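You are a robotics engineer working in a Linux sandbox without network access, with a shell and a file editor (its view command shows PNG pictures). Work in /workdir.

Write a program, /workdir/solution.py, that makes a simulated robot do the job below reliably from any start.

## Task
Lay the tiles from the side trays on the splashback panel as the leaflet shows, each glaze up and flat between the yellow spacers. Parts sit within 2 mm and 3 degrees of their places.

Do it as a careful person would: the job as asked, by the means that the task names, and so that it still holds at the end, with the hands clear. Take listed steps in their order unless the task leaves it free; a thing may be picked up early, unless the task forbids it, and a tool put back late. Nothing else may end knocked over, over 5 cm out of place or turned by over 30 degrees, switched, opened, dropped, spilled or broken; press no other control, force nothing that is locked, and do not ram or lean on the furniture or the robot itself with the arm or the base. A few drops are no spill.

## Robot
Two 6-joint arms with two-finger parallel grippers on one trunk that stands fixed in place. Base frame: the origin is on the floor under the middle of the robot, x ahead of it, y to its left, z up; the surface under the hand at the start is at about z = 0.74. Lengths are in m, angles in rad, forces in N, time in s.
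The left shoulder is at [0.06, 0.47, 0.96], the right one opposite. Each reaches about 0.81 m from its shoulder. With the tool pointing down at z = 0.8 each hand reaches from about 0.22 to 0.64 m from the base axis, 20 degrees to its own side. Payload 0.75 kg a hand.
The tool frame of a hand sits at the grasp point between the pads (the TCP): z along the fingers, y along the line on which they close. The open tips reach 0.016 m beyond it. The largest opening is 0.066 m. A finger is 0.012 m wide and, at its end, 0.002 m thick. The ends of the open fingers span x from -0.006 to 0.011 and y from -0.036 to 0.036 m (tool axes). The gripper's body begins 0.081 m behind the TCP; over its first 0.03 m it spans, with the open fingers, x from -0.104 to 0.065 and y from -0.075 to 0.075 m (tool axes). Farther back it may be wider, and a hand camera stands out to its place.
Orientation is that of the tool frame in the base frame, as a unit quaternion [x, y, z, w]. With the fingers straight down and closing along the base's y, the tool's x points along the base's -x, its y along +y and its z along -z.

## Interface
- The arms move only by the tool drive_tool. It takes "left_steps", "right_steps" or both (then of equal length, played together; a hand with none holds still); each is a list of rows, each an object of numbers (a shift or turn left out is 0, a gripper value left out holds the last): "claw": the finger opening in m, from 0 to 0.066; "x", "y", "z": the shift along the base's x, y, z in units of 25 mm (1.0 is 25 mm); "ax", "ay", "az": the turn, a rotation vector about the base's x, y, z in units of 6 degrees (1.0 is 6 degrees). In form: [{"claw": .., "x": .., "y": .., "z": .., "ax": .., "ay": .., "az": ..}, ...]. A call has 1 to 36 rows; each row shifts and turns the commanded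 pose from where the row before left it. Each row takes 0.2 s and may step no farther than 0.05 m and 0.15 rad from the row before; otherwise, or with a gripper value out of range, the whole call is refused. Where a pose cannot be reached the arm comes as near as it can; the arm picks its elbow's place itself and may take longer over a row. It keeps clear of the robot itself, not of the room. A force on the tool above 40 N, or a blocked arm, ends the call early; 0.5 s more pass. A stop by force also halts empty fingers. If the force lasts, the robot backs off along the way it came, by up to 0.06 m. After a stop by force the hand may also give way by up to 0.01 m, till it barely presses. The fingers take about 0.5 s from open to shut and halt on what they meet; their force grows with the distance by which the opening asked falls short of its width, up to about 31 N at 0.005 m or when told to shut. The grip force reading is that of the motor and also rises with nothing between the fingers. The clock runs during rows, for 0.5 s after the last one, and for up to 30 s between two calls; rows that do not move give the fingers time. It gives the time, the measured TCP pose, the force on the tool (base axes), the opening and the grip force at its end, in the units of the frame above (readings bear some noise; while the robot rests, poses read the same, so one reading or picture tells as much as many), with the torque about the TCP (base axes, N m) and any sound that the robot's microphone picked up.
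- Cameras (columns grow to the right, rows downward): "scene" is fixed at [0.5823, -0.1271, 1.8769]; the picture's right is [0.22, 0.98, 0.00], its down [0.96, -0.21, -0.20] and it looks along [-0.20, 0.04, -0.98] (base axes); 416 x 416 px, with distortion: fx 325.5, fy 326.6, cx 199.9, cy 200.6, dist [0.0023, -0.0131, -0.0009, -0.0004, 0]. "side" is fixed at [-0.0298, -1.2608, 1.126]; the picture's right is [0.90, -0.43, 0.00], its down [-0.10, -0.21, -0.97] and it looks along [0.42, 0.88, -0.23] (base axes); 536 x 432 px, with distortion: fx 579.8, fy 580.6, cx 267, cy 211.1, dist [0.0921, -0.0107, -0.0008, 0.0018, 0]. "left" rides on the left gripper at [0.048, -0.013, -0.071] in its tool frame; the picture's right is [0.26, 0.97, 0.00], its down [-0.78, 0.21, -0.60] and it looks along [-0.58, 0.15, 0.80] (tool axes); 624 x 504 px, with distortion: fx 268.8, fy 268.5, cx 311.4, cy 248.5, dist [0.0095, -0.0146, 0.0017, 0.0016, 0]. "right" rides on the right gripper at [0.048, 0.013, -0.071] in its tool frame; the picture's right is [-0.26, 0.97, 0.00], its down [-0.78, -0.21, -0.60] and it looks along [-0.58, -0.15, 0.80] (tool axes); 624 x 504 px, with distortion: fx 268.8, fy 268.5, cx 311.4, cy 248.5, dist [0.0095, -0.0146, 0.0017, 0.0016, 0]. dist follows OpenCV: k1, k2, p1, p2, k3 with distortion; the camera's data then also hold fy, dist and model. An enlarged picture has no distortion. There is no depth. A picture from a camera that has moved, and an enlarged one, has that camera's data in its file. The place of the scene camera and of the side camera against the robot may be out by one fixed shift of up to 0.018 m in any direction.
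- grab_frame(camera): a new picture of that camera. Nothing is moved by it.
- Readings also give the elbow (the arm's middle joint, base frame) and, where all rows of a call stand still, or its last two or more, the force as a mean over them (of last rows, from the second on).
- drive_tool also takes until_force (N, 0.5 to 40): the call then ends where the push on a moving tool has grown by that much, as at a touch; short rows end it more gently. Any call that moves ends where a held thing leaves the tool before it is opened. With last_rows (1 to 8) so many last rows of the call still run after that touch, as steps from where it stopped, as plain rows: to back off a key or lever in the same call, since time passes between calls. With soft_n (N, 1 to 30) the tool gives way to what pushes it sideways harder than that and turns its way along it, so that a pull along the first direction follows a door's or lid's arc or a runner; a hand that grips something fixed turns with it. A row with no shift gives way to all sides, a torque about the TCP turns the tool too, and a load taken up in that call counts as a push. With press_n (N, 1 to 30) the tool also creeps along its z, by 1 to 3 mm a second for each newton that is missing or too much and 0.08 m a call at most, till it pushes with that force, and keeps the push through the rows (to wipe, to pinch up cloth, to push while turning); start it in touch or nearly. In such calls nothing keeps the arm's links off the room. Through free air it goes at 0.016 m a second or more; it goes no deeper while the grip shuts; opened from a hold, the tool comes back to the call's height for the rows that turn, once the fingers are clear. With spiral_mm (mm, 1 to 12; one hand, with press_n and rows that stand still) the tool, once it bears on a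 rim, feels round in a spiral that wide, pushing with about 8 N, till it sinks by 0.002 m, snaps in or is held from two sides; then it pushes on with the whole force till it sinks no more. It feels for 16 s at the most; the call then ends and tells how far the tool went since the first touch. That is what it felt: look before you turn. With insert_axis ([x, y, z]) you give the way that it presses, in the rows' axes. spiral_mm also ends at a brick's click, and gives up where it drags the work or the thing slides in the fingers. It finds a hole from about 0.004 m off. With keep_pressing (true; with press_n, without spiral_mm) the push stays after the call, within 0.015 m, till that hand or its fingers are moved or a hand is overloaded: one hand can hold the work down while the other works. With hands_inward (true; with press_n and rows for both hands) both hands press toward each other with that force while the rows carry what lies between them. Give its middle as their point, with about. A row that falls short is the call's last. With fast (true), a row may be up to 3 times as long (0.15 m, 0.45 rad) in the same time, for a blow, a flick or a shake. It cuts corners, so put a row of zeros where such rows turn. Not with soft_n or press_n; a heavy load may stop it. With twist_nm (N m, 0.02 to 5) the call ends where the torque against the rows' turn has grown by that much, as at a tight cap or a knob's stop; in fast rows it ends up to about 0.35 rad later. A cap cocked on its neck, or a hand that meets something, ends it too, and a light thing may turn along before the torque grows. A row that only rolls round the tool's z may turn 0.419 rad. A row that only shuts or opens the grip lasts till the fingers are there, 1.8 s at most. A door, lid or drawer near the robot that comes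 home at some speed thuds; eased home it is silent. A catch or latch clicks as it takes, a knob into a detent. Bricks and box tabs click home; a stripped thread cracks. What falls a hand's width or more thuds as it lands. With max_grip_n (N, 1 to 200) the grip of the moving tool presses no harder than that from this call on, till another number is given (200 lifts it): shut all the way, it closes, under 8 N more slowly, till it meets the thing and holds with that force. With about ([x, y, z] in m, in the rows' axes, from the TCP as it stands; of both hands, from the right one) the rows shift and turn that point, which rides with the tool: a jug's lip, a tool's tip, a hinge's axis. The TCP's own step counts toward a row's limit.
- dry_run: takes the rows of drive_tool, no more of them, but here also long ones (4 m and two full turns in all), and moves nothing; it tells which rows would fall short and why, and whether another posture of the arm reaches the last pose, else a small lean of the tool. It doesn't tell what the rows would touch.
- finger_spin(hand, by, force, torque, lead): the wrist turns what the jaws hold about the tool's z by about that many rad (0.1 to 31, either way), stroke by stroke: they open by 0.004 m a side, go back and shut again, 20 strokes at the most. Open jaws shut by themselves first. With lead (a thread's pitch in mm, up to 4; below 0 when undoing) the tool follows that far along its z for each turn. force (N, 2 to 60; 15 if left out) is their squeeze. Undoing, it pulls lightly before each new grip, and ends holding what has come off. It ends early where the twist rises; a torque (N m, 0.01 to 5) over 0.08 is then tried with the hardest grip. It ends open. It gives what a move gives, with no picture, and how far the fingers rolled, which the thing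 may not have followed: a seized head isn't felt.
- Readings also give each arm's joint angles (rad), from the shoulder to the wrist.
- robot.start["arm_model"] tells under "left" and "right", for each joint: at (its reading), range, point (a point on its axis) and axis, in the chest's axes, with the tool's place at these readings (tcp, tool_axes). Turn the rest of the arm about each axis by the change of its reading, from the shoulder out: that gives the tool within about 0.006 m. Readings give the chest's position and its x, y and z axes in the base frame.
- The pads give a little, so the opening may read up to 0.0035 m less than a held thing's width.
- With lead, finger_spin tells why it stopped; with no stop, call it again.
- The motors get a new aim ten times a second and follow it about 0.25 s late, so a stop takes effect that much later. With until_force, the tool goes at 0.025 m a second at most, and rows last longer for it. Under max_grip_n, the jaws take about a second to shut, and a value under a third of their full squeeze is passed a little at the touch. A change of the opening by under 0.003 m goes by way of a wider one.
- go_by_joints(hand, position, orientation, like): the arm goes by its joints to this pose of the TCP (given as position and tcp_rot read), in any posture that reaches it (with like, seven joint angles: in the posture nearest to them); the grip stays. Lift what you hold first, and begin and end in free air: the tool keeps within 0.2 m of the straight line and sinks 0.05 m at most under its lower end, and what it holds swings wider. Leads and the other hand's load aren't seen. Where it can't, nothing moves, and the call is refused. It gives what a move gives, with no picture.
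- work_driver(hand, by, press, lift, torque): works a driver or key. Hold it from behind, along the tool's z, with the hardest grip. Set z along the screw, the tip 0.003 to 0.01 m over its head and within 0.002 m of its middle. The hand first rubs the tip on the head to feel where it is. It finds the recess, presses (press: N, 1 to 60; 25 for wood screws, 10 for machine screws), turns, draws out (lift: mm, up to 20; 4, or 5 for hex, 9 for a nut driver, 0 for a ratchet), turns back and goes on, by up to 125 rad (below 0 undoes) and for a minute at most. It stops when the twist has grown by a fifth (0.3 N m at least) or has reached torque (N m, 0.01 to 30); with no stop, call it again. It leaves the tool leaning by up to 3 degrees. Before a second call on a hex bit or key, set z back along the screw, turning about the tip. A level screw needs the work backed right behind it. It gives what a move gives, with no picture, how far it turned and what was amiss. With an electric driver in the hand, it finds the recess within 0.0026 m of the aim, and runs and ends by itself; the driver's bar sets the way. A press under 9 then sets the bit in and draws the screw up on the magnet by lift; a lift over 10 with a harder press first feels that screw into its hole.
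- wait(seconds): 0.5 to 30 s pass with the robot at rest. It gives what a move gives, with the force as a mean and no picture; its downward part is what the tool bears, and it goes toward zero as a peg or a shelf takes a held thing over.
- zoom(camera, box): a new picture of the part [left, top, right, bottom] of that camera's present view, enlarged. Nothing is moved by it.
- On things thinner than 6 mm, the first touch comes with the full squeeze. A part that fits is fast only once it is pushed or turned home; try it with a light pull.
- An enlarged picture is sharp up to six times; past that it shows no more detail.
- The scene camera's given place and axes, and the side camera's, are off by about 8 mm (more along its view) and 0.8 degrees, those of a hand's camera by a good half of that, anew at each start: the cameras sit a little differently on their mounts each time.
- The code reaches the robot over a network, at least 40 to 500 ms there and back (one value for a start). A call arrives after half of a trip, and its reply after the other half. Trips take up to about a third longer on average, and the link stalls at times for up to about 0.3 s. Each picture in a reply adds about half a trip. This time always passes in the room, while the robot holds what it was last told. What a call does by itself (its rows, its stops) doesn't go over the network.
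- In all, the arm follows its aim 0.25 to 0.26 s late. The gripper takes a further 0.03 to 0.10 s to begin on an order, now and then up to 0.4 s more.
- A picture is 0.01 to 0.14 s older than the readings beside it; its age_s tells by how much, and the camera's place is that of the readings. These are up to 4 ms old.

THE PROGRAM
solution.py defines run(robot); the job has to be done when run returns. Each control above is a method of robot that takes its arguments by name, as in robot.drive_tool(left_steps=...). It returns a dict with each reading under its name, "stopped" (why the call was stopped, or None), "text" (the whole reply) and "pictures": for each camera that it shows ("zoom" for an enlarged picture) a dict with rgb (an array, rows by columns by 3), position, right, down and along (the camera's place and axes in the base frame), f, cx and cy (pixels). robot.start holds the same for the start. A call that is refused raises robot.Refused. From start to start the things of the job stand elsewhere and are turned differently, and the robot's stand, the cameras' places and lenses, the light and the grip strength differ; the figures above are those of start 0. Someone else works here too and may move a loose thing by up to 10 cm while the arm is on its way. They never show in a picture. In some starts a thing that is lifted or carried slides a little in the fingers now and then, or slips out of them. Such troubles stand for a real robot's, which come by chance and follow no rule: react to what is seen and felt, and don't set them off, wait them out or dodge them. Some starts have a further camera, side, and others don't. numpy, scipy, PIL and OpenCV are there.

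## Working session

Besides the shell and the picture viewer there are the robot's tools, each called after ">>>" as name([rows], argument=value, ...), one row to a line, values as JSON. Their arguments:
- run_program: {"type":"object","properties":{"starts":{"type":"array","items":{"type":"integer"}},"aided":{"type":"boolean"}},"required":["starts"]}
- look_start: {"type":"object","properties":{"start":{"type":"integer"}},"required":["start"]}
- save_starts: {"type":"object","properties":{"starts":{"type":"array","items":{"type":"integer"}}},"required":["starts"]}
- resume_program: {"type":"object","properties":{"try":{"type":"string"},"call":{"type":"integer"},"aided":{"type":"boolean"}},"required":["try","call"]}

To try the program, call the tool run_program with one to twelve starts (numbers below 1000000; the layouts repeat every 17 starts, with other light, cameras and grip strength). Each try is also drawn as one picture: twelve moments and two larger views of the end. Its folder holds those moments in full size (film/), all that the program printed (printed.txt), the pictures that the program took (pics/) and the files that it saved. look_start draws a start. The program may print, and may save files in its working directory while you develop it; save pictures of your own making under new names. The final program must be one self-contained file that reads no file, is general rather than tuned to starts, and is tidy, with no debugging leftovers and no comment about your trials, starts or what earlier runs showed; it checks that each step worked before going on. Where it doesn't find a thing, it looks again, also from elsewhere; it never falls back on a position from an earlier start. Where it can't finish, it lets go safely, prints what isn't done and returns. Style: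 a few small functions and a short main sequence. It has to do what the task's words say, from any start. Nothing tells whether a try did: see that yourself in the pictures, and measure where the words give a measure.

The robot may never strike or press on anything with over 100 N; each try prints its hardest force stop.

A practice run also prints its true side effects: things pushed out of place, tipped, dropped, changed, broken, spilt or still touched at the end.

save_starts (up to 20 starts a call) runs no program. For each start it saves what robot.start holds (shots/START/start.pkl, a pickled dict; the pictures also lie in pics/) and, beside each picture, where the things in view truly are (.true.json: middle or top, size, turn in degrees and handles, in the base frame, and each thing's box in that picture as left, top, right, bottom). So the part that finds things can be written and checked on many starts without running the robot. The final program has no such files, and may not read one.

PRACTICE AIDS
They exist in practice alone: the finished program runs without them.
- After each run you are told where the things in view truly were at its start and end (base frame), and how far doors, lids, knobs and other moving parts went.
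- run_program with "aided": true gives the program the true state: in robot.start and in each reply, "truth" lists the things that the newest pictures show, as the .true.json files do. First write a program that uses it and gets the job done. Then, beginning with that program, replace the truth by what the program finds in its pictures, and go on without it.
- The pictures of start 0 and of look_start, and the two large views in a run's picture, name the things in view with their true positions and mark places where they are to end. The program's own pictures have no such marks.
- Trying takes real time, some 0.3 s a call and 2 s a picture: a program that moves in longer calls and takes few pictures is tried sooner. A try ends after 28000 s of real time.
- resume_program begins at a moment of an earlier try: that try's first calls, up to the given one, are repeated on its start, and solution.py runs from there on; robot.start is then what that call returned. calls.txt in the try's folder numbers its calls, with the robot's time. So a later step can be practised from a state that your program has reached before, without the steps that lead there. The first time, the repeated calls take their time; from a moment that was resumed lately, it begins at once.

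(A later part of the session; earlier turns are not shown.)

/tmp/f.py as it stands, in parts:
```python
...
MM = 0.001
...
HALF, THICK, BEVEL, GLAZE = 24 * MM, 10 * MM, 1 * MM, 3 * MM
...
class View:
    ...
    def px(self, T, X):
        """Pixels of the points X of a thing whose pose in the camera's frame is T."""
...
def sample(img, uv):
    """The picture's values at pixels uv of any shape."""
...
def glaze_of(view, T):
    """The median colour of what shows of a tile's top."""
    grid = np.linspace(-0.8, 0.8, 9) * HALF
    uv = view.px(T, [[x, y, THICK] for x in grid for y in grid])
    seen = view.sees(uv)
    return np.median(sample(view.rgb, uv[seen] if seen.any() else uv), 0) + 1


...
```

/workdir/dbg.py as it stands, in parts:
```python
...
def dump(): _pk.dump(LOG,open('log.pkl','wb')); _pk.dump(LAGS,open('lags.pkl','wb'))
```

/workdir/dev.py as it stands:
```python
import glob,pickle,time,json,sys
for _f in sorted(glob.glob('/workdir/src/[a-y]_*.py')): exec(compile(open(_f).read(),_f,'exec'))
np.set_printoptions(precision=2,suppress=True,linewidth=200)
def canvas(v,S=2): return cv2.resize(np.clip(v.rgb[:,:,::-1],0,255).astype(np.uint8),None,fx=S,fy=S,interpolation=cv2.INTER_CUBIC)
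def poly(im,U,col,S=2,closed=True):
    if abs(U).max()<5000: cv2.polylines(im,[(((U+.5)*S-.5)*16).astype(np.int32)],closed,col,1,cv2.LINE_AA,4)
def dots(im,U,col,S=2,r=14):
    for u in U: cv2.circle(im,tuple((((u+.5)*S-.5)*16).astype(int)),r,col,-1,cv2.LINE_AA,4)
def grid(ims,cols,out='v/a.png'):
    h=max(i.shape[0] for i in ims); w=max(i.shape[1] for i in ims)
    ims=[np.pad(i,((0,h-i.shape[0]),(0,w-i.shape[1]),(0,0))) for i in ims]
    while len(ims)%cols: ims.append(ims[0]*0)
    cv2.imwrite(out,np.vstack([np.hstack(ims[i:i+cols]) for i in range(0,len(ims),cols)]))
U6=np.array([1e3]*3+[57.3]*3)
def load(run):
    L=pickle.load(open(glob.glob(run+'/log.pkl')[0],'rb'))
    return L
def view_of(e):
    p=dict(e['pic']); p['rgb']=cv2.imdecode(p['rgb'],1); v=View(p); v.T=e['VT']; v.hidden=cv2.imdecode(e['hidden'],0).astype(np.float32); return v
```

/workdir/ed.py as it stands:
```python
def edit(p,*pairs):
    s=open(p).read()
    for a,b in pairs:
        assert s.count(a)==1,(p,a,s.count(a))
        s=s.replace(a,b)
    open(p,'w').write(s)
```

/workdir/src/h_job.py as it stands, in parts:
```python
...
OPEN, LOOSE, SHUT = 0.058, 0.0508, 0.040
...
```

```bash
cd /workdir; cat src/h_job.py
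```

```text
# ---------------------------------------------------------------- handling

OPEN, LOOSE, SHUT = 0.058, 0.0508, 0.040
# How far a tile may be expected off its pose: in a firm grip, sliding in the grip, and between the spacers.
FIRM = np.array([0.15 * MM] * 3 + [0.2 * DEG] * 3)
SLIDING = np.array([4 * MM, 0.2 * MM, 3 * MM, 0.6 * DEG, 6 * DEG, 0.4 * DEG])
SEATED = np.array([0.7 * MM] * 3 + [0.4 * DEG, 0.4 * DEG, 0.6 * DEG])


def corner_misses(place, T):
    """How far the lower corners of a tile at T lie from those of a tile at the place, in the place's axes."""
    return apply(inv(place) @ T, ring(HALF, 0)) - ring(HALF, 0)


def sight_panel(site, arm, view, near, others=()):
    """Finds the spacers and joints around a point of the panel, corrects the arm by them and returns the panel seen."""
    guess, laid = inv(view.T) @ site.panel, site.laid_poses()
    fitted = fit_panel(view, guess, laid, others, near)
    if fitted[1] < 0.85:
        guess = match_spacers(view, guess, laid + list(others), near, 0.02)
        fitted = max(fitted, fit_panel(view, guess, laid, others, near), key=lambda f: f[1])
    T, share = fitted
    view.note = "panel %.2f %s" % (share, getattr(view, "shares", 0))  #DBG
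    if share < 0.65:
        rec("nopanel", view, PT=T, guess=inv(view.T) @ site.panel, tiles=laid + list(others), near=near); say(view.note)  #DBG
        raise Trouble("the spacers were not seen")
    arm.learn(site.panel, T)
    return T


def side_colour(view, T):
    """A tile's colour from the rim of its glaze on the near side, where no lamp is mirrored, or else its bare back."""
    side = np.linspace([-HALF, -0.6 * HALF, 0], [-HALF, 0.6 * HALF, 0], 30)
    rim, body = (np.median(sample(view.rgb, view.px(T, side + [0, 0, z * MM])), 0) + 1 for z in (8.1, 4.5))
    top = glaze_of(view, T)
    view.note2 = rim.round(), body.round(), top.round()  #DBG
    if top[2] / top[0] < min(0.85, 1.13 * body[2] / body[0]):
        return BARE
    return "blue" if rim[2] > 1.3 * rim[0] else "white" if rim[1] > 1.1 * body[1] else "black"


def examine(site, arm, tile, place, grip):
    """Looks how a stray tile lies; one that has come to lie in a cell of its colour counts as laid."""
    arm.travel(raised(hover_over(place, grip), 0.01), OPEN)
    view = arm.look(None)
    others = [inv(view.T) @ T for T in site.obstacles(tile) if apart(T, place) > 0.04]
    T, share = hunt_tile(view, inv(view.T) @ place, others, (12 * DEG, 26 * DEG, 42 * DEG), tile.face_down)
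    rec("examine", view, T0=inv(view.T) @ place, T=T, colour=tile.colour); say(" examine %.2f" % share, twist(inv(place) @ view.T @ T) * U6)  #DBG
    if share < 0.7:
        tile.failed.append(yaw_of(place))
        raise Trouble("a stray tile was not made out")
    if site.over_panel(place[:3, 3]):
        near = apply(inv(site.panel), place[:3, 3])
        view.T = site.panel @ inv(sight_panel(site, arm, view, near, [inv(site.panel) @ view.T @ T]))
    tile.place, tile.examined = view.T @ T, True
    say("  on panel", twist(inv(site.panel) @ tile.place) * U6)  #DBG
    cell = site.cell_under(tile.shown)
    if cell in site.open_cells() and tile.colour == site.colours[cell]:
        from_the_front = raised(site.panel @ cell_pose(cell) @ grip, 0.03)
        if arm.room(from_the_front) > 0:
            arm.travel(from_the_front)
        if is_seated(site, arm, cell):
            site.enter(tile, cell)


def spot_tile(site, arm, tile, place):
    """Finds the tile from above it, and corrects the arm by it."""
    view = arm.look(None)
    guess = inv(view.T) @ place
    T, share = hunt_tile(view, guess, (), (), tile.face_down)
    off, unknown = twist(inv(guess) @ T), min(norm(q - arm.q) for q, _ in arm.fixes)
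    rec("spot", view, T0=guess, T=T, colour=0); say(" spot %.2f" % share, off * U6, "%.2f" % unknown)  #DBG
    moved = norm(off[:2]) > (10 + 15 * unknown) * MM and not site.fresh
    if share < 0.7 or moved or norm(off[3:]) > 10 * DEG:
        raise Trouble("a tile is not where it was")
    arm.learn(place, T)
    site.fresh = False


def sight_tile(site, arm, tile, place):
    """Finds the tile between the fingers and corrects the arm by it; returns the picture and the tile's pose in it."""
    view = arm.look()
    neighbours = [inv(place) @ T for T in site.obstacles(tile) if 0.04 < apart(T, place) < 0.1]
    T, share = fit_tile(view, inv(view.T) @ place, neighbours, spread(2, 1.2), 18, tile.face_down)
    rec("pick", view, T0=inv(view.T) @ place, T=T, colour=tile.colour); say(" pick %.2f" % share, twist(inv(view.T @ T) @ place) * U6, side_colour(view, T), *view.note2, arm.reading[arm.name + "_force"])  #DBG
    if share < 0.65:
        raise Trouble("a tile was lost from sight")
    arm.learn(place, T)
    return view, T


def approach(site, arm, tile, place, grip):
    """Brings the open fingers just above a tile; tells whether its colour has only now been seen from near."""
    arm.travel(hover_over(place, grip), OPEN)
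    spot_tile(site, arm, tile, place)
    arm.settle(raised(place @ grip, 0.011))
    view, T = sight_tile(site, arm, tile, place)
    if tile.known > FROM_AFAR:
        return False
    tile.colour, tile.known = side_colour(view, T), FROM_NEAR
    return True


def pick(site, arm, tile, place, grip):
    """Grips the tile under the fingers by the top of two sides, and lifts it."""
    for leeway in (1.5 * MM, 2 * MM, 2.5 * MM):
        arm.settle(place @ grip, 4)
        reached = inv(arm.mount @ sight_tile(site, arm, tile, place)[1])
        if apart(reached, grip) < 2.5 * MM and abs(reached[2, 3] - grip[2, 3]) < leeway:
            break
    else:
        raise Trouble("the fingers did not get down beside a tile")
    taken = twist(inv(grip) @ reached) * [1, 0, 1, 0, 1, 0]
    arm.tile, arm.held = tile, inv(grip @ untwist(taken) @ arm.mount)
    arm.grip(SHUT)
    if not arm.holds():
        arm.grip(OPEN)
        raise Trouble("the fingers did not close on a tile")
    arm.lift(carry_rise(place))
    view = arm.look()
    arm.held = held_tile(arm, view, FIRM * [2, 3, 2, 3, 2, 3])
    tile.colour, tile.known, tile.failed = side_colour(view, arm.held), IN_HAND, []


def held_tile(arm, view, sigma=FIRM):
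    """The pose of the held tile in the camera's frame: as before, unless the picture shows that it slid."""
    if not arm.holds():
        raise Trouble("a tile slipped out of the fingers")
    T, share = fit_tile(view, arm.held, (), sigma, 6, arm.tile.face_down)
    slid, better = fit_tile(view, arm.held, (), SLIDING, 45, arm.tile.face_down) if share < 0.9 else (T, 0)
    if better > share + 0.15:
        T, share = slid, better
    rec("held", view, T0=arm.held, T=T, colour=0); say("  held %.2f %.2f" % (share, better), twist(inv(arm.held) @ T) * U6, "depth %.1f" % (grip_depth(inv(arm.mount @ T)) * 1e3), arm.width)  #DBG
    if share < 0.4:
        raise Trouble("the held tile was not seen")
    return T


def set_down(site, arm):
    """Leaves the held tile on the table."""
    tile, spot = arm.tile, site.free_spot(arm.tile)
    goal = spot @ inv(arm.mount @ arm.held)
    arm.travel(raised(goal, carry_rise(spot)))
    arm.settle(raised(goal, -2 * MM), rise=0.015)
    arm.grip(OPEN)
    tile.place = tile.shown = spot
    tile.stray = tile.examined = True
    arm.lift(0.05)


def turn_over(site, arm):
    """Lets the held tile tip over onto the table, and looks where it has come to lie."""
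    goal = site.turning_pose(arm.tile, arm.side) @ inv(arm.mount @ arm.held)
    arm.lift(0.025)
    arm.travel(raised(goal, 0.04))
    arm.settle(goal, rise=0.015)
    rec("turn", arm.look(None)); say(" turn", twist(inv(goal) @ arm.true_pose()) * U6, arm.q, arm.reading[arm.name + "_force"])  #DBG
    arm.grip(OPEN)
    site.loose.remove(arm.tile)
    arm.lift(0.05)
    arm.park()
    site.survey()


def is_seated(site, arm, cell):
    """Looks whether a tile lies flat in the cell: its edges have to fit that about as well as any tilted pose."""
    view, C = arm.look(), cell_pose(cell)
    panel = sight_panel(site, arm, view, C[:3, 3], [C])
    neighbours = [inv(C) @ T for T in site.laid_poses()]
    T, share = fit_tile(view, panel @ C, neighbours, SEATED, 10)
    tilted_share = fit_tile(view, panel @ C, neighbours, spread(3, 4))[1]
    rec("laid", view, T=panel, H=T, colour=0, cell=cell, laid=site.laid_poses()); say(" laid %.2f %.2f" % (share, tilted_share), view.note, twist(inv(panel @ C) @ T) * U6, side_colour(view, T))  #DBG
    return share > max(0.7, tilted_share - 0.15) and abs(corner_misses(panel @ C, T)).max() < 1.6 * MM


def sight_held(site, arm, cell, place):
    """How far the held tile's lower corners are seen to be beside and above a place over the cell."""
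    view = arm.look()
    now = held_tile(arm, view)
    if norm(twist(inv(arm.held) @ now) / FIRM) > 4:
        arm.held = now
    panel = sight_panel(site, arm, view, cell_pose(cell)[:3, 3], [inv(site.panel) @ view.T @ now])
    misses = corner_misses(panel @ place, now) @ place[:3, :3].T
    LOG.pop(); rec("lay", view, T=panel, H=now, colour=0, cell=cell, laid=site.laid_poses()); say(" lay z %.1f roll %.0f" % (place[2, 3] * 1e3, place[2, 1] / DEG), view.note, twist(inv(panel @ place) @ now) * U6, "aside %.2f above %.1f" % (abs(misses[:, :2]).max() * 1e3, misses[:, 2].max() * 1e3), arm.reading[arm.name + "_force"], "%.3f" % arm.q[1])  #DBG
    return abs(misses[:, :2]).max(), misses[:, 2].max()


def lower_into(site, arm, cell):
    """Lowers the held tile step by step, till it is seen to be between the spacers."""
    C, roll = cell_pose(cell), 0.0
    for step in range(12):
        grip = inv(arm.mount @ arm.held)
        low = max(grip_depth(grip) - 1.8 * MM, 2.5 * MM)
        needed = least_roll(site, arm, raised(site.panel @ C, low), grip, 12 * DEG, 4 * MM if step < 3 else 0)
        if needed is None or low > 6 * MM:
            raise Trouble("a tile cannot be laid as it is held")
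        roll = max(roll, needed, key=abs)
        place = tipped(raised(C, (CARRY_Z - BED_Z, 0.012, low)[min(step, 2)]), roll)
        if step == 0:
            arm.travel(site.panel @ place @ grip)
        else:
            arm.settle(site.panel @ place @ grip, min(step, 2))
        aside, above = sight_held(site, arm, cell, place)
        if step > 1 and (aside < 0.8 * MM and above < 3 * MM or aside < 1.1 * MM and low + above < 4.2 * MM):
            return
    raise Trouble("a tile did not go between the spacers")


def lay(site, arm, cell):
    lower_into(site, arm, cell)
    arm.grip(LOOSE)
    arm.lift(0.025)
    if not is_seated(site, arm, cell):
        raise Trouble("a tile does not lie flat")
    site.enter(arm.tile, cell)


# ---------------------------------------------------------------- the job

def check_camera(site, arm):
    """Finds how the hand's camera sits, with the bare table behind the fingers."""
    front = site.free_spot()[0, 3]
    for dx, y, z in ((-0.08, 0.1, 0.83), (-0.06, 0.16, 0.86), (-0.1, 0.02, 0.82)):
        arm.travel(pose((max(front + dx, 0.27), y * arm.side, z), tool_turn(0, 0)))
        if arm.calibrate():
            return
    raise Trouble("the fingers of the %s hand were not seen" % arm.name)


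def take_bearings(site, arm):
    """Finds where the hand really is by the whole pattern of the spacers, while no new tile covers them."""
    for row, column, height in ((0, 3 + arm.side, 0.10), (-1, 3 + 2 * arm.side, 0.08), (1, 3 + arm.side, 0.09)):
        arm.travel(site.panel @ cell_pose((row, column)) @ pose((0, 0, height), tool_turn(0, 28 * DEG)))
        view, near = arm.look(None), cell_pose((1, column))[:3, 3]
        view.T = site.panel @ inv(match_spacers(view, inv(view.T) @ site.panel, site.laid_poses(), near, 0.061))
        try:
            sight_panel(site, arm, view, near)
        except Trouble:
            continue
        say("first fix", arm.name, view.note, arm.errors * 1e3)  #DBG
        arm.bearings = list(arm.recent)
        return arm.park()
    raise Trouble("the %s hand's camera did not find the panel" % arm.name)


def search_closely(site, arm, colour):
    """Looks over the table with the hand's camera for a tile that the scene camera does not show."""
    for x, y in ((0.42, 0.48), (0.54, 0.48), (0.66, 0.48), (0.66, 0.31), (0.53, 0.31), (0.4, 0.3), (0.35, 0.1)):
        middle = flat(x, y * arm.side, TRAY_Z)
        arm.travel(middle @ pose((-0.1, 0, 0.17), tool_turn(0, 22 * DEG)), OPEN)
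        for _, place, _ in site.squares(arm.look(None), middle, 0.15):
            say("  close", twist(place)[:2] * 1e3, "%.0f" % min(apart(place, other) * 1e3 for other in site.obstacles()))  #DBG
            if all(apart(place, other) > 0.045 for other in site.obstacles()):
                site.loose.append(Tile(place, colour, stray=True))
    arm.park()


def leaflet(site):
    """The cells and their colours in the leaflet's order (white row, band, white row), each row from the middle out."""
    band = ["black", "blue"] if site.shown.get((1, 6)) != "blue" else ["blue", "black"]
    columns = sorted(range(6), key=lambda column: abs((site.panel @ cell_pose((2, column)))[1, 3]))
    return {(row, column): band[column % 2] if row == 1 else "white" for row in (2, 1, 0) for column in columns}


def bring_tile(site, arms, cell):
    """One move toward filling a cell."""
    arm, tile, place, grip, direct = next_move(site, arms, cell, site.colours[cell])
    wanted = BARE if tile.face_down else site.colours[cell]
    say("MOVE", cell, wanted, arm.name, "direct" if direct else "stage", twist(place)[[0, 1, 5]] * [1e3, 1e3, 57.3], "lean %.0f back %.0f" % (np.arccos(-grip[2, 2]) / DEG, apply(grip, [0.004, 0, TIP_Z])[0] * -1e3), "t", max(a.reading["clock"] for a in arms))  #DBG
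    for other in arms:
        if other is not arm:
            other.park()
    if tile.stray and not tile.examined:
        return examine(site, arm, tile, place, grip)
    tile.failed.append(yaw_of(place))
    if approach(site, arm, tile, place, grip) and tile.colour != wanted and not site.over_panel(place[:3, 3], 0.01):
        tile.failed = []
        return arm.lift(0.03)
    pick(site, arm, tile, place, grip)
    if not direct or tile.colour != wanted:
        set_down(site, arm)
    elif tile.face_down:
        turn_over(site, arm)
    else:
        lay(site, arm, cell)


def clear_hands(site, arms):
    """Empties the hands and takes them out of the way."""
    for arm, _ in itertools.product(arms, range(3)):
        with contextlib.suppress(Trouble):
            if arm.holds():
                arm.lift(0.025)
                set_down(site, arm)
            arm.park()


def look_again(site, arms, colour):
    """Finds the tiles anew: with the scene camera and, if that shows none for this colour, with those of the hands."""
    clear_hands(site, arms)
    site.survey()
    for arm in () if site.tiles_for(colour) else arms:
        with contextlib.suppress(Trouble):
            search_closely(site, arm, colour)


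def fill(site, arms, cell):
    """Brings a tile into the cell, trying again where a step fails."""
    failures = 0
    for _ in range(16):
        if cell in site.laid or failures > 6:
            return
        try:
            bring_tile(site, arms, cell)
        except Trouble as trouble:  #DBG
            say("TROUBLE", trouble, max(a.reading["clock"] for a in arms)); print(cell, str(trouble)[:50]); dump()  #DBG
#REL        except Trouble:
            failures, site.patience = failures + 1, site.patience - 1
            if site.patience < 0:
                raise
            look_again(site, arms, site.colours[cell])
            for arm in arms if failures % 3 == 0 else ():
                arm.forget()


def lay_all(site, arms):
    """Fills the cells in their order, and goes over them again while the scene camera shows an open one."""
    for _ in range(3):
        for cell in site.open_cells():
            fill(site, arms, cell)
        clear_hands(site, arms)
        site.survey()
        if site.loose:
            site.laid -= set(site.colours) - set(site.shown)
        if not site.open_cells():
            return


def run(robot):
    site, arms = Site(robot), [Arm(robot, "right"), Arm(robot, "left")]
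    try:
        clear_hands(site, arms)
        site.locate_panel()
        say("panel", twist(site.panel) * U6)  #DBG
        for arm in arms:
            check_camera(site, arm)
            take_bearings(site, arm)
        site.survey()
        site.colours = leaflet(site)
        lay_all(site, arms)
    except (Trouble, robot.Refused) as trouble:
        clear_hands(site, arms)
        print("Not done: %d tiles are not laid, as %s." % (40 - len(site.laid), trouble))
    for cell in site.open_cells():
        print("Not done: the %s tile of row %d, column %d." % (site.colours[cell], *cell))
    print("laid", len(site.laid) - 22); rec("end", site.overview(apply(site.panel, [.08, .16, 0]), .2)); dump()  #DBG
```

```bash
cd /workdir; cat t9.py t9b.py dbg.py sh2.py ctx.sh; ls runs | tail -30
```

```text
from dev import *
out=[]
for run in sorted([r for r in glob.glob('runs/01[345]_*') if glob.glob(r+'/log.pkl')]):
    L=load(run); col=None
    for i,e in enumerate(L):
        if e['tag']=='spot':
            col=next((f['colour'] for f in L[i+1:i+2] if f['tag']=='pick'),None)
        if e['tag'] in('pick','examine'): col=e['colour']
        if e['tag'] not in('spot','pick','examine','held','lay','laid') or col is None: continue
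        v=view_of(e); T=e['H'] if e['tag'] in('lay','laid') else e['T']
        y=np.linspace(-.6,.6,30)*HALF
        rim,body=(np.median(sample(v.rgb,v.px(T,np.c_[0*y-HALF,y,0*y+z])),0) for z in(8.1*MM,4.5*MM))
        g=np.linspace(-.85,.85,12)*HALF
        uv=v.px(T,[[a,b,THICK] for a in g for b in g]); uv=uv[v.sees(uv)]
        if len(uv)<10: continue
        top=sample(v.rgb,uv); top=top[np.argsort(top[:,1])]
        out.append(dict(run=run[5:].replace('start',''),i=i,tag=e['tag'],col=col,rim=rim,body=body,lo=top[:len(top)//5].mean(0),mid=np.median(top,0),pic=np.median(v.rgb.reshape(-1,3),0)))
pickle.dump(out,open('col.pkl','wb'))
from dev import *
O=pickle.load(open('col.pkl','rb'))
f=lambda o:(o['mid'][2]/o['mid'][0])/(o['body'][2]/o['body'][0])
for tag in('examine','pick','held'):
  for col in('white','black'):
    S=[o for o in O if o['tag']==tag and o['col']==col and not(o['run']=='014_2' and 166<=o['i']<=191)]
    print(tag,col,len(S),'top/body B/R',np.percentile([f(o) for o in S],[0,1,5,50,100]),'top B/R',np.percentile([o['mid'][2]/o['mid'][0] for o in S],[0,1,5,50,100]))
print([(o['tag'],round(float(f(o)),2),round(float(o['mid'][2]/o['mid'][0]),2)) for o in O if o['run']=='014_2' and 166<=o['i']<=191])
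print([(o['run'],o['i'],o['tag'],round(float(f(o)),2),round(float(o['mid'][2]/o['mid'][0]),2)) for o in O if f(o)<1.15 and o['tag'] in('examine','pick','held') and not(o['run']=='014_2' and 166<=o['i']<=191)])
import pickle as _pk, time as _tm
np.set_printoptions(precision=2,suppress=True,linewidth=200)
U6=np.array([1e3]*3+[57.3]*3)
LOG=[]; LAGS=[]
_vi=View.__init__
def _init(self,pic):
    _vi(self,pic); self.pic=pic
View.__init__=_init
def rec(tag,view,**k):
    p=dict(view.pic); p['rgb']=cv2.imencode('.png',p['rgb'])[1]
    LOG.append(dict(tag=tag,pic=p,VT=view.T,hidden=cv2.imencode('.png',(view.hidden>0).astype(np.uint8))[1],**k))
def say(*a):
    with open('notes.txt','a') as f: print(*a,file=f)
def dump(): _pk.dump(LOG,open('log.pkl','wb')); _pk.dump(LAGS,open('lags.pkl','wb'))
from show import *
# usage: sh2.py scale cols run:idx ...
S=float(sys.argv[1]); ims=[]; cache={}
for a in sys.argv[3:]:
    r,i=a.split(':'); r='runs/'+r.replace('_','_start')
    if r not in cache: cache[r]=load(r)
    e=cache[r][int(i)]
    if e['tag']=='nopanel':
        v=view_of(e); im=canvas(v,S); im=(255*(im/255.)**.75).astype(np.uint8)
        for T,c in ((e['guess'],(0,255,0)),(e['PT'],(255,0,255))):
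            X,n,k=spacer_outline(v,T,e['tiles'],np.zeros(3)); dots(im,v.px(T,X),c,S,10)
    else: im=draw(e,S)
    ims.append(im)
grid(ims,int(sys.argv[2]))
#!/bin/bash
# ctx.sh run pattern before after [maxcount]
grep -m${5:-1} -B$3 -A$4 -E "$2" runs/${1/_/_start}/notes.txt | sed -E 's/ +/ /g; s/\[ /[/g' | cut -c1-175
012_start4
012_start9
013_start0
013_start1
013_start13
013_start2
013_start3
013_start5
014_start0
014_start10
014_start2
014_start5
014_start6
014_start7
015_start11
015_start12
015_start14
015_start5
016_start2
016_start9
017_start2
017_start9
018_start15
018_start16
018_start18
018_start20
019_start15
019_start16
019_start18
019_start20
```

```bash
cd /workdir; cat > t22.py <<'E'
from dev import *
out=[]
for run in sorted([r for r in glob.glob('runs/01[3-9]_*') if glob.glob(r+'/log.pkl')]):
    L=load(run)
    for i,e in enumerate(L):
        if e['tag']!='laid': continue
        r,c=e['cell']; col='white' if r!=1 else ('black','blue')[c%2]
        # go back to the spot
        j=i-1
        while j>=0 and L[j]['tag'] in('lay','held','pick'):
            f=L[j]
            if f['tag'] in('held','pick'):
                v=view_of(f); T=f['T']
                side = np.linspace([-HALF, -0.6 * HALF, 0], [-HALF, 0.6 * HALF, 0], 30)
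                rim, body = (np.median(sample(v.rgb, v.px(T, side + [0, 0, z * MM])), 0) + 1 for z in (8.1, 4.5))
                out.append(dict(run=run[5:].replace('start',''),i=j,tag=f['tag'],col=col,rim=rim,body=body,top=glaze_of(v,T)))
            j-=1
pickle.dump(out,open('col2.pkl','wb'))
E
time python3 t22.py
cat > t22b.py <<'E'
from dev import *
O=pickle.load(open('col2.pkl','rb'))
F={'rim B/R':lambda o:o['rim'][2]/o['rim'][0],'rim B/G':lambda o:o['rim'][2]/o['rim'][1],'rimB/R / body':lambda o:o['rim'][2]/o['rim'][0]/(o['body'][2]/o['body'][0]),'rimG/bodyG':lambda o:o['rim'][1]/o['body'][1],'(B-G)/bodyG':lambda o:(o['rim'][2]-o['rim'][1])/o['body'][1],'top B/R':lambda o:o['top'][2]/o['top'][0],'top B/G':lambda o:o['top'][2]/o['top'][1]}
for k,f in F.items():
  for col in('white','black','blue'):
    S=[o for o in O if o['col']==col]
    print(k,col,len(S),np.percentile([f(o) for o in S],[0,1,5,50,95,99,100]))
E
python3 t22b.py
```

```text
rim B/R white 840 [0.73 0.85 0.87 0.98 1.17 1.23 1.26]
rim B/R black 192 [0.85 0.86 0.9  1.08 1.19 1.24 1.29]
rim B/R blue 207 [1.26 1.35 1.63 2.58 5.11 6.53 7.13]
rim B/G white 840 [0.79 0.85 0.87 0.93 1.01 1.04 1.06]
rim B/G black 192 [0.74 0.77 0.78 0.85 1.   1.05 1.07]
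rim B/G blue 207 [0.88 0.9  1.27 1.51 1.98 2.12 2.19]
rimB/R / body white 840 [0.98 1.27 1.28 1.33 1.37 1.39 1.4 ]
rimB/R / body black 192 [1.16 1.17 1.29 1.46 1.54 1.6  1.72]
rimB/R / body blue 207 [1.41 1.43 2.27 3.46 6.34 7.61 8.07]
rimG/bodyG white 840 [1.21 1.39 1.41 1.49 1.61 1.68 1.92]
rimG/bodyG black 192 [0.16 0.19 0.28 0.55 0.71 0.77 0.78]
rimG/bodyG blue 207 [0.54 0.54 0.58 0.73 0.87 1.03 1.18]
(B-G)/bodyG white 840 [-0.31 -0.24 -0.2  -0.1   0.01  0.06  0.09]
(B-G)/bodyG black 192 [-0.16 -0.15 -0.14 -0.09  0.    0.01  0.03]
(B-G)/bodyG blue 207 [-0.09 -0.06  0.22  0.38  0.6   0.67  0.71]
top B/R white 840 [0.73 0.88 0.9  0.97 1.11 1.12 1.13]
top B/R black 192 [0.87 0.88 0.89 1.   1.06 1.08 1.09]
top B/R blue 207 [1.17 1.18 1.36 2.08 2.44 2.52 2.56]
top B/G white 840 [0.79 0.91 0.92 0.95 1.   1.   1.01]
top B/G black 192 [0.89 0.9  0.9  0.95 1.   1.01 1.02]
top B/G blue 207 [1.01 1.02 1.2  1.51 1.64 1.65 1.68]
real	0m28.885s
user	0m20.861s
sys	0m1.708s
```

```bash
cd /workdir; cat > t22c.py <<'E'
from dev import *
O=pickle.load(open('col2.pkl','rb'))
for o in O:
    if o['col']=='blue' and o['rim'][2]/o['rim'][1]<1.36: print(o['run'],o['i'],o['tag'],o['rim'].round(),o['body'].round(),o['top'].round())
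print()
for o in O:
    if o['col']=='white' and (o['rim'][1]/o['body'][1]<1.38 or o['top'][2]/o['top'][0]<.87): print(o['run'],o['i'],o['tag'],o['rim'].round(),o['body'].round(),o['top'].round())
E
python3 t22c.py; grep -h " pick " runs/019_start18/notes.txt | sed -E 's/ +/ /g; s/\[ /[/g' | grep -v white | cut -c1-150 | head -60
```

```text
013_13 80 pick [22. 38. 51.] [45. 45. 36.] [ 51.  70. 107.]
013_13 79 pick [25. 44. 60.] [51. 51. 40.] [ 54.  76. 117.]
013_2 121 pick [24. 42. 56.] [53. 51. 41.] [ 55.  78. 117.]
014_10 72 held [32. 52. 68.] [77. 70. 51.] [ 55.  71. 102.]
014_10 71 pick [27. 45. 57.] [63. 57. 42.] [ 64.  84. 119.]
014_10 70 pick [29. 47. 59.] [63. 57. 42.] [ 58.  77. 112.]
014_10 120 held [32. 52. 67.] [78. 70. 51.] [ 54.  70. 101.]
014_10 119 pick [26. 43. 54.] [59. 54. 39.] [ 61.  80. 113.]
014_10 118 pick [27. 43. 55.] [59. 53. 38.] [ 56.  74. 108.]
014_2 112 pick [23. 40. 54.] [50. 49. 39.] [ 54.  75. 115.]
014_7 97 held [30. 48. 64.] [70. 63. 46.] [ 55.  70. 103.]
014_7 96 pick [26. 43. 55.] [59. 53. 39.] [ 68.  84. 124.]
014_7 95 pick [25. 41. 54.] [56. 50. 37.] [ 56.  73. 108.]
014_7 115 pick [29. 47. 62.] [64. 57. 43.] [ 60.  78. 118.]
015_11 118 held [39. 51. 67.] [73. 66. 47.] [ 96. 117. 162.]
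015_11 117 pick [51. 59. 69.] [66. 57. 39.] [113. 143. 195.]
015_11 116 pick [53. 61. 67.] [59. 52. 34.] [ 90. 125. 182.]
015_12 142 held [53. 64. 82.] [74. 70. 53.] [ 51.  73. 107.]
015_12 141 pick [44. 55. 71.] [65. 59. 46.] [ 51.  70. 107.]
015_12 140 pick [57. 69. 85.] [72. 66. 51.] [ 53.  76. 113.]
015_12 178 pick [22. 39. 52.] [55. 52. 40.] [ 60.  79. 116.]
018_18 165 held [22. 34. 31.] [59. 63. 55.] [39. 46. 47.]
018_18 164 pick [24. 37. 33.] [49. 53. 46.] [46. 54. 55.]
018_18 163 pick [23. 35. 32.] [51. 55. 49.] [42. 48. 49.]
019_18 203 held [24. 36. 33.] [59. 64. 55.] [41. 48. 49.]
019_18 202 pick [22. 34. 30.] [43. 48. 41.] [45. 52. 53.]
019_18 201 pick [29. 43. 40.] [57. 61. 55.] [47. 54. 55.]
019_20 72 held [31. 54. 73.] [77. 74. 55.] [ 61.  83. 121.]

013_0 26 held [87. 99. 92.] [75. 74. 58.] [148. 155. 152.]
014_2 186 held [106.  98.  78.] [86. 81. 63.] [107.  98.  78.]
014_2 185 pick [95. 88. 69.] [62. 60. 47.] [106.  97.  78.]
014_2 184 pick [105.  97.  77.] [68. 65. 51.] [119. 108.  88.]
014_2 183 pick [95. 87. 69.] [60. 57. 44.] [104.  96.  76.]
015_5 228 held [85. 94. 84.] [70. 68. 52.] [144. 146. 141.]
 pick 0.00 [0. -0.01 -0. -0. 0. -0. ] black [64. 77. 77.] [63. 76. 77.] [67. 81. 82.] [-9.9, 0.8, 3.2]
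 pick 0.91 [0.17 0.55 -1.11 -0.68 -0.55 -0.22] black [23. 25. 24.] [43. 39. 32.] [122. 126. 127.] [0.4, -1.5, 4.1]
 pick 0.86 [-0.07 0.02 0.01 0.05 -0.15 0.1 ] black [21. 23. 22.] [42. 38. 30.] [102. 105. 105.] [-6.0, 4.1, 5.1]
 pick 1.00 [1.31 0.19 0.91 -0.3 0.7 -0.2 ] blue [24. 41. 71.] [60. 55. 47.] [61. 86. 133.] [-3.3, -0.4, 4.8]
 pick 1.00 [0.13 0.59 -0.05 0.07 0. 0.05] blue [19. 34. 62.] [56. 51. 43.] [62. 86. 130.] [-1.3, 0.7, 3.9]
 pick 1.00 [0.78 -0.09 -0.3 -0.45 0.13 0.02] blue [16. 34. 51.] [36. 40. 35.] [42. 65. 107.] [-3.5, -6.6, 3.5]
 pick 1.00 [0.2 0.12 -0.12 -0.04 -0.11 -0.06] blue [11. 27. 45.] [33. 36. 31.] [42. 63. 101.] [-3.9, -7.5, 4.4]
 pick 1.00 [0.72 0.14 -2.21 0.48 -0.99 0.16] blue [25. 39. 63.] [64. 58. 45.] [160. 174. 198.] [-1.0, -0.2, 5.4]
 pick 1.00 [0.14 0.19 0.04 0.12 -0.27 0.06] blue [25. 38. 59.] [62. 56. 45.] [131. 150. 179.] [-1.9, -0.3, 4.3]
 pick 0.94 [-0.89 1.1 1.85 -1.05 0.96 0.02] black [22. 24. 23.] [48. 42. 34.] [202. 206. 204.] [0.8, -1.9, 6.1]
 pick 0.78 [0.02 -0.45 -0.06 -0.27 -0.16 0.02] black [19. 22. 21.] [37. 34. 27.] [126. 131. 134.] [0.3, -1.3, 5.0]
 pick 0.98 [1.39 -0.34 0.41 0.44 0.26 -0.26] blue [23. 34. 31.] [48. 52. 46.] [42. 49. 50.] [-2.7, -4.7, 4.1]
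 pick 1.00 [0.46 0.12 -0.06 0.32 -0.08 0.13] blue [20. 32. 28.] [41. 46. 39.] [42. 49. 50.] [-2.3, -4.9, 5.1]
 pick 1.00 [0.16 -0.09 0.38 -0.03 0.18 0.02] blue [16. 25. 40.] [39. 35. 26.] [87. 108. 150.] [-6.1, 4.2, 4.9]
 pick 1.00 [0.01 -0.47 0.88 -0.01 0.21 0.29] blue [21. 32. 49.] [47. 42. 33.] [104. 123. 167.] [-0.6, 0.0, 5.6]
 pick 1.00 [0.09 -0.15 0.06 -0.05 -0.11 -0.05] blue [18. 28. 42.] [40. 36. 28.] [87. 109. 153.] [-3.6, 2.1, 4.9]
 pick 1.00 [-0.34 -2.06 -0.34 -0.54 -0.05 -0.23] black [23. 26. 25.] [55. 51. 43.] [56. 58. 54.] [2.0, -1.5, 4.3]
 pick 1.00 [-0.07 -0.72 -0.21 -0.04 -0.01 -0.11] black [22. 24. 23.] [54. 51. 43.] [58. 61. 56.] [1.6, -1.0, 4.3]
 pick 0.88 [-0.65 0.11 -0.93 -0.43 0.62 0.03] blue [9. 14. 12.] [35. 36. 29.] [72. 83. 86.] [-7.5, -13.1, 3.9]
 pick 0.86 [-0.05 -0.09 -0.15 0.16 -0.13 -0.02] blue [10. 15. 14.] [34. 35. 28.] [69. 79. 82.] [-6.1, -10.6, 5.1]
 pick 0.85 [-0.71 -0.15 -1.05 -0.12 0.58 0.19] blue [7. 13. 11.] [29. 30. 24.] [68. 78. 79.] [-6.1, -11.3, 4.4]
 pick 0.73 [-0.27 1.06 -1.43 -0.64 -0.18 -0.2 ] blue [8. 14. 12.] [33. 35. 28.] [69. 80. 83.] [-9.6, -15.5, 4.7]
 pick 0.94 [-0.06 -0.25 -0.44 -0.18 -0.51 -0.04] blue [10. 17. 15.] [35. 37. 29.] [73. 84. 88.] [-9.3, -16.3, 5.9]
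 pick 0.92 [1.86 -1.31 1.64 0.62 1.43 -0.42] blue [29. 43. 40.] [57. 61. 55.] [47. 54. 55.] [-3.3, -3.6, 4.7]
 pick 0.98 [0.05 -0.42 -0.29 0.78 0.5 0.24] blue [22. 34. 30.] [43. 48. 41.] [45. 52. 53.] [-6.0, -12.6, 3.8]
```

```bash
cd /workdir; cat > t22b.py <<'E'
from dev import *
O=pickle.load(open('col2.pkl','rb'))
for o in O:
    if (o['run'],o['i']) in [('018_18',163),('018_18',164),('018_18',165),('019_18',201),('019_18',202),('019_18',203)]: o['col']='black'
O=[o for o in O if not(o['run']=='014_2' and 183<=o['i']<=186)]
for r,b,t in (([9,14,12],[35,36,29],[72,83,86]),([7,13,11],[29,30,24],[68,78,79]),([10,17,15],[35,37,29],[73,84,88]),([20,32,28],[41,46,39],[42,49,50])):
    O.append(dict(run='x',i=0,tag='pick',col='black',rim=np.array(r,float),body=np.array(b,float),top=np.array(t,float)))
def n(o,k='rim'): return o[k]/o['body']*[1,.94,.74]
F={'nB-nR':lambda o:n(o)[2]-n(o)[0],'nB-nG':lambda o:n(o)[2]-n(o)[1],'nB-mean':lambda o:n(o)[2]-n(o)[:2].mean(),'nB/nG':lambda o:n(o)[2]/n(o)[1],'top nB-nG':lambda o:n(o,'top')[2]-n(o,'top')[1],'top nB/nG':lambda o:n(o,'top')[2]/n(o,'top')[1],'rawB-G':lambda o:(o['rim'][2]-o['rim'][1])/o['body'][1],'top B/G':lambda o:o['top'][2]/o['top'][1],'top B-G':lambda o:(o['top'][2]-o['top'][1])/o['body'][1], 'rimG/bodyG':lambda o:o['rim'][1]/o['body'][1], 'rimR/bodyR':lambda o:o['rim'][0]/o['body'][0],'nG':lambda o:n(o)[1]}
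for k,f in F.items():
  for col in('white','black','blue'):
    S=[o for o in O if o['col']==col]
    print(k,col,len(S),np.percentile([f(o) for o in S],[0,1,5,50,95,99,100]))
E
python3 t22b.py
```

```text
nB-nR white 836 [-0.09 -0.08 -0.07 -0.02  0.02  0.03  0.05]
nB-nR black 202 [-0.07 -0.06 -0.02  0.03  0.06  0.1   0.16]
nB-nR blue 201 [0.43 0.45 0.55 0.63 0.83 0.9  0.96]
nB-nG white 836 [-0.19 -0.17 -0.16 -0.12 -0.09 -0.08 -0.07]
nB-nG black 202 [-0.14 -0.14 -0.12 -0.08 -0.01  0.    0.03]
nB-nG blue 201 [0.24 0.26 0.27 0.36 0.5  0.55 0.56]
nB-mean white 836 [-0.14 -0.12 -0.11 -0.07 -0.04 -0.03 -0.01]
nB-mean black 202 [-0.08 -0.07 -0.05 -0.02  0.01  0.02  0.1 ]
nB-mean blue 201 [0.34 0.36 0.42 0.49 0.68 0.73 0.75]
nB/nG white 836 [0.87 0.88 0.89 0.91 0.93 0.94 0.96]
nB/nG black 202 [0.78 0.79 0.8  0.84 0.96 1.01 1.04]
nB/nG blue 201 [1.25 1.3  1.35 1.52 1.81 1.87 1.89]
top nB-nG white 836 [-0.64 -0.5  -0.41 -0.19 -0.03  0.02  0.09]
top nB-nG black 202 [-0.23 -0.22 -0.16 -0.04  0.    0.04  0.11]
top nB-nG blue 201 [0.23 0.28 0.35 0.7  1.28 1.57 1.74]
top nB/nG white 836 [0.85 0.86 0.88 0.93 0.99 1.01 1.04]
top nB/nG black 202 [0.86 0.88 0.9  0.95 1.   1.03 1.05]
top nB/nG blue 201 [1.11 1.15 1.25 1.51 1.59 1.65 1.74]
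rawB-G white 836 [-0.25 -0.21 -0.2  -0.1   0.01  0.06  0.09]
rawB-G black 202 [-0.16 -0.15 -0.14 -0.09  0.    0.01  0.03]
rawB-G blue 201 [0.12 0.21 0.24 0.38 0.6  0.67 0.71]
top B/G white 836 [0.9  0.91 0.92 0.95 1.   1.01 1.01]
top B/G black 202 [0.89 0.9  0.9  0.96 1.01 1.03 1.05]
top B/G blue 201 [1.11 1.16 1.27 1.52 1.64 1.65 1.68]
top B-G white 836 [-0.45 -0.4  -0.31 -0.14 -0.01  0.02  0.08]
top B-G black 202 [-0.23 -0.18 -0.15 -0.05  0.02  0.06  0.11]
top B-G blue 201 [0.37 0.38 0.45 0.73 1.42 1.59 1.76]
rimG/bodyG white 836 [1.35 1.39 1.41 1.49 1.61 1.68 1.92]
rimG/bodyG black 202 [0.16 0.2  0.31 0.55 0.71 0.77 0.78]
rimG/bodyG blue 201 [0.54 0.55 0.59 0.73 0.87 1.04 1.18]
rimR/bodyR white 836 [1.16 1.21 1.23 1.3  1.42 1.47 1.68]
rimR/bodyR black 202 [0.13 0.15 0.23 0.41 0.52 0.6  0.65]
rimR/bodyR blue 201 [0.17 0.18 0.22 0.4  0.52 0.77 0.91]
nG white 836 [1.27 1.31 1.33 1.4  1.52 1.58 1.8 ]
nG black 202 [0.15 0.18 0.29 0.52 0.67 0.72 0.74]
nG blue 201 [0.51 0.52 0.55 0.68 0.82 0.98 1.1 ]
```

```bash
cd /workdir; python3 - <<'E'
from ed import edit
edit('src/h_job.py',
('''    return "blue" if rim[2] > 1.3 * rim[0] else "white" if rim[1] > 1.1 * body[1] else "black"
''','''    red, green, blue = rim / body * BISCUIT
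    return "blue" if blue - (red + green) / 2 > 0.22 else "white" if green > 1.03 else "black"
'''),
('''OPEN, LOOSE, SHUT = 0.058, 0.0508, 0.040
''','''OPEN, LOOSE, SHUT = 0.058, 0.0508, 0.040
BISCUIT = np.array([1, 0.94, 0.74])
'''),
('''    """A tile's colour from the rim of its glaze on the near side, where no lamp is mirrored, or else its bare back."""''',
'''    """A tile's colour from the near rim of its glaze, where no lamp is mirrored, against the biscuit below it."""'''))
E
./ctx.sh 019_18 "cannot be laid as" 8 1 4
```

```text
 held 0.96 0.00 [-0.12 0.01 -0.14 -0.02 -0.09 0.01] depth 4.1 0.0467
 lay z 31.3 roll 8 panel 0.94 [0.93 0.96 164. ] [-4.04 -8.02 -2.89 0.31 1.18 0.53] aside 7.85 above -3.4 [-1.7, -2.7, 3.6] 1.289
 held 0.83 0.83 [-0.12 0.05 -0.15 -0.01 -0.11 0. ] depth 4.1 0.0467
 lay z 16.2 roll 10 panel 0.98 [0.95 1. 164. ] [-0.81 -3.2 -3.06 -0.9 0.24 -0.15] aside 2.72 above -3.1 [-14.5, -19.9, 4.3] 1.342
 held 0.94 0.94 [-0.1 0.1 -0.02 0.01 -2.62 -0.05] depth 4.3 0.0467
 lay z 6.7 roll 10 panel 0.97 [0.94 1. 172. ] [2.15 0.38 2.66 0.19 -2.77 0.05] aside 2.20 above 3.9 [1.6, 1.9, 3.6] 1.347
 held 0.96 0.96 [1.03 0.04 -0.09 0.11 -6.67 0.04] depth 4.2 0.0467
 lay z 6.7 roll 10 panel 0.98 [0.97 0.99 138. ] [0.62 0.93 0.27 0.13 -6.65 0.29] aside 1.24 above 3.2 [-4.0, -6.8, 4.8] 1.373
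TROUBLE a tile cannot be laid as it is held 99.0
survey 16 whi*0.348,-0.002(0.76 2.39 1.07) unshown []
--
 pick 1.00 [-0.44 -0.43 0.13 0.03 0.05 0.11] white [55. 61. 57.] [41. 40. 31.] [233. 234. 222.] [-2.1, 3.8, 4.4]
 held 0.77 0.77 [-0.03 0.16 -0.03 0.16 0.1 0.03] depth 5.8 0.0467
 held 0.80 0.80 [0.76 -0.06 0.2 -0.13 -1.34 0.04] depth 5.9 0.0467
 lay z 28.0 roll 0 panel 0.95 [0.96 0.94 173. ] [-1.59 -0.38 -4.29 1.4 -1.98 0.69] aside 1.91 above -2.9 [-12.0, 16.8, 4.2] 1.224
 held 0.81 0.81 [-1.12 0.01 1.69 -0.05 -2.31 -0.02] depth 7.6 0.0467
 lay z 12.0 roll 0 panel 0.94 [0.92 0.95 159. ] [-1.34 1.18 0.43 0.15 -2.1 0.02] aside 1.36 above 1.4 [-10.0, 12.5, 4.2] 1.233
 held 0.66 0.66 [-4.75 0.02 5.95 0. -6.74 -0.06] depth 14.1 0.0467
 lay z 5.8 roll 0 panel 0.98 [0.99 0.97 99. ] [-5.48 0.47 5.44 0.13 -6.82 0.04] aside 5.67 above 8.3 [-11.5, 14.5, 4.1] 1.261
TROUBLE a tile cannot be laid as it is held 150.9
survey 16 whi*0.357,-0.007(0.76 2.35 1.07) unshown []
MOVE (2, 4) white left direct [356.88 -6.69 0. ] lean 42 back -0 t 169.6
 examine 1.00 [-4.23 3.35 -4.53 -1.88 1.59 -0.4 ]
 on panel [-54.01 219.7 -21.53 -1.86 1.61 -1.44]
MOVE (2, 4) white left direct [352.65 -3.34 -0.4 ] lean 42 back -0 t 180.8
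 spot 1.00 [0.74 0.08 -0.02 0.76 -0.11 0.36] 0.14
 pick 1.00 [-0.74 -1.39 -0.36 -0.09 -0.41 -0.12] white [63. 71. 66.] [49. 48. 38.] [249. 252. 239.] [-3.6, 9.3, 5.3]
 pick 1.00 [-0.1 -0.25 0.25 -0.01 -0.05 0. ] white [52. 58. 54.] [39. 38. 30.] [219. 220. 209.] [-2.9, 9.2, 5.0]
 held 0.88 0.88 [-6.38 0.01 2.35 0.14 1.75 -0.07] depth 8.0 0.0467
TROUBLE a tile cannot be laid as it is held 196.0
survey 16 whi*0.360,-0.005(0.76 2.34 1.07) unshown []
MOVE (2, 4) white left direct [359.88 -5.19 0. ] lean 42 back -0 t 213.8
 examine 1.00 [-2.93 4.42 -4.27 -1.47 1.74 0.07]
 on panel [-49.67 222.19 -21.27 -1.46 1.75 -0.96]
MOVE (2, 4) white left direct [356.95 -0.77 0.07] lean 42 back -0 t 224.5
 spot 1.00 [0.98 0.46 -0.48 0.63 -0.01 0.22] 0.86
 pick 0.98 [-0.81 -0.88 -0.72 -0.09 -0.2 -0.19] white [55. 62. 58.] [42. 41. 33.] [222. 223. 212.] [-4.6, 12.7, 4.9]
 pick 1.00 [-0.43 -0.23 0.19 0.06 -0.1 0.02] white [58. 65. 61.] [44. 43. 35.] [240. 242. 230.] [-4.6, 12.1, 6.3]
 held 0.84 0.84 [-8.75 0.01 3.21 0.1 2.49 -0.05] depth 8.0 0.0467
TROUBLE a tile cannot be laid as it is held 237.6
survey 16 whi*0.363,-0.007(0.75 2.32 1.07) unshown []
```

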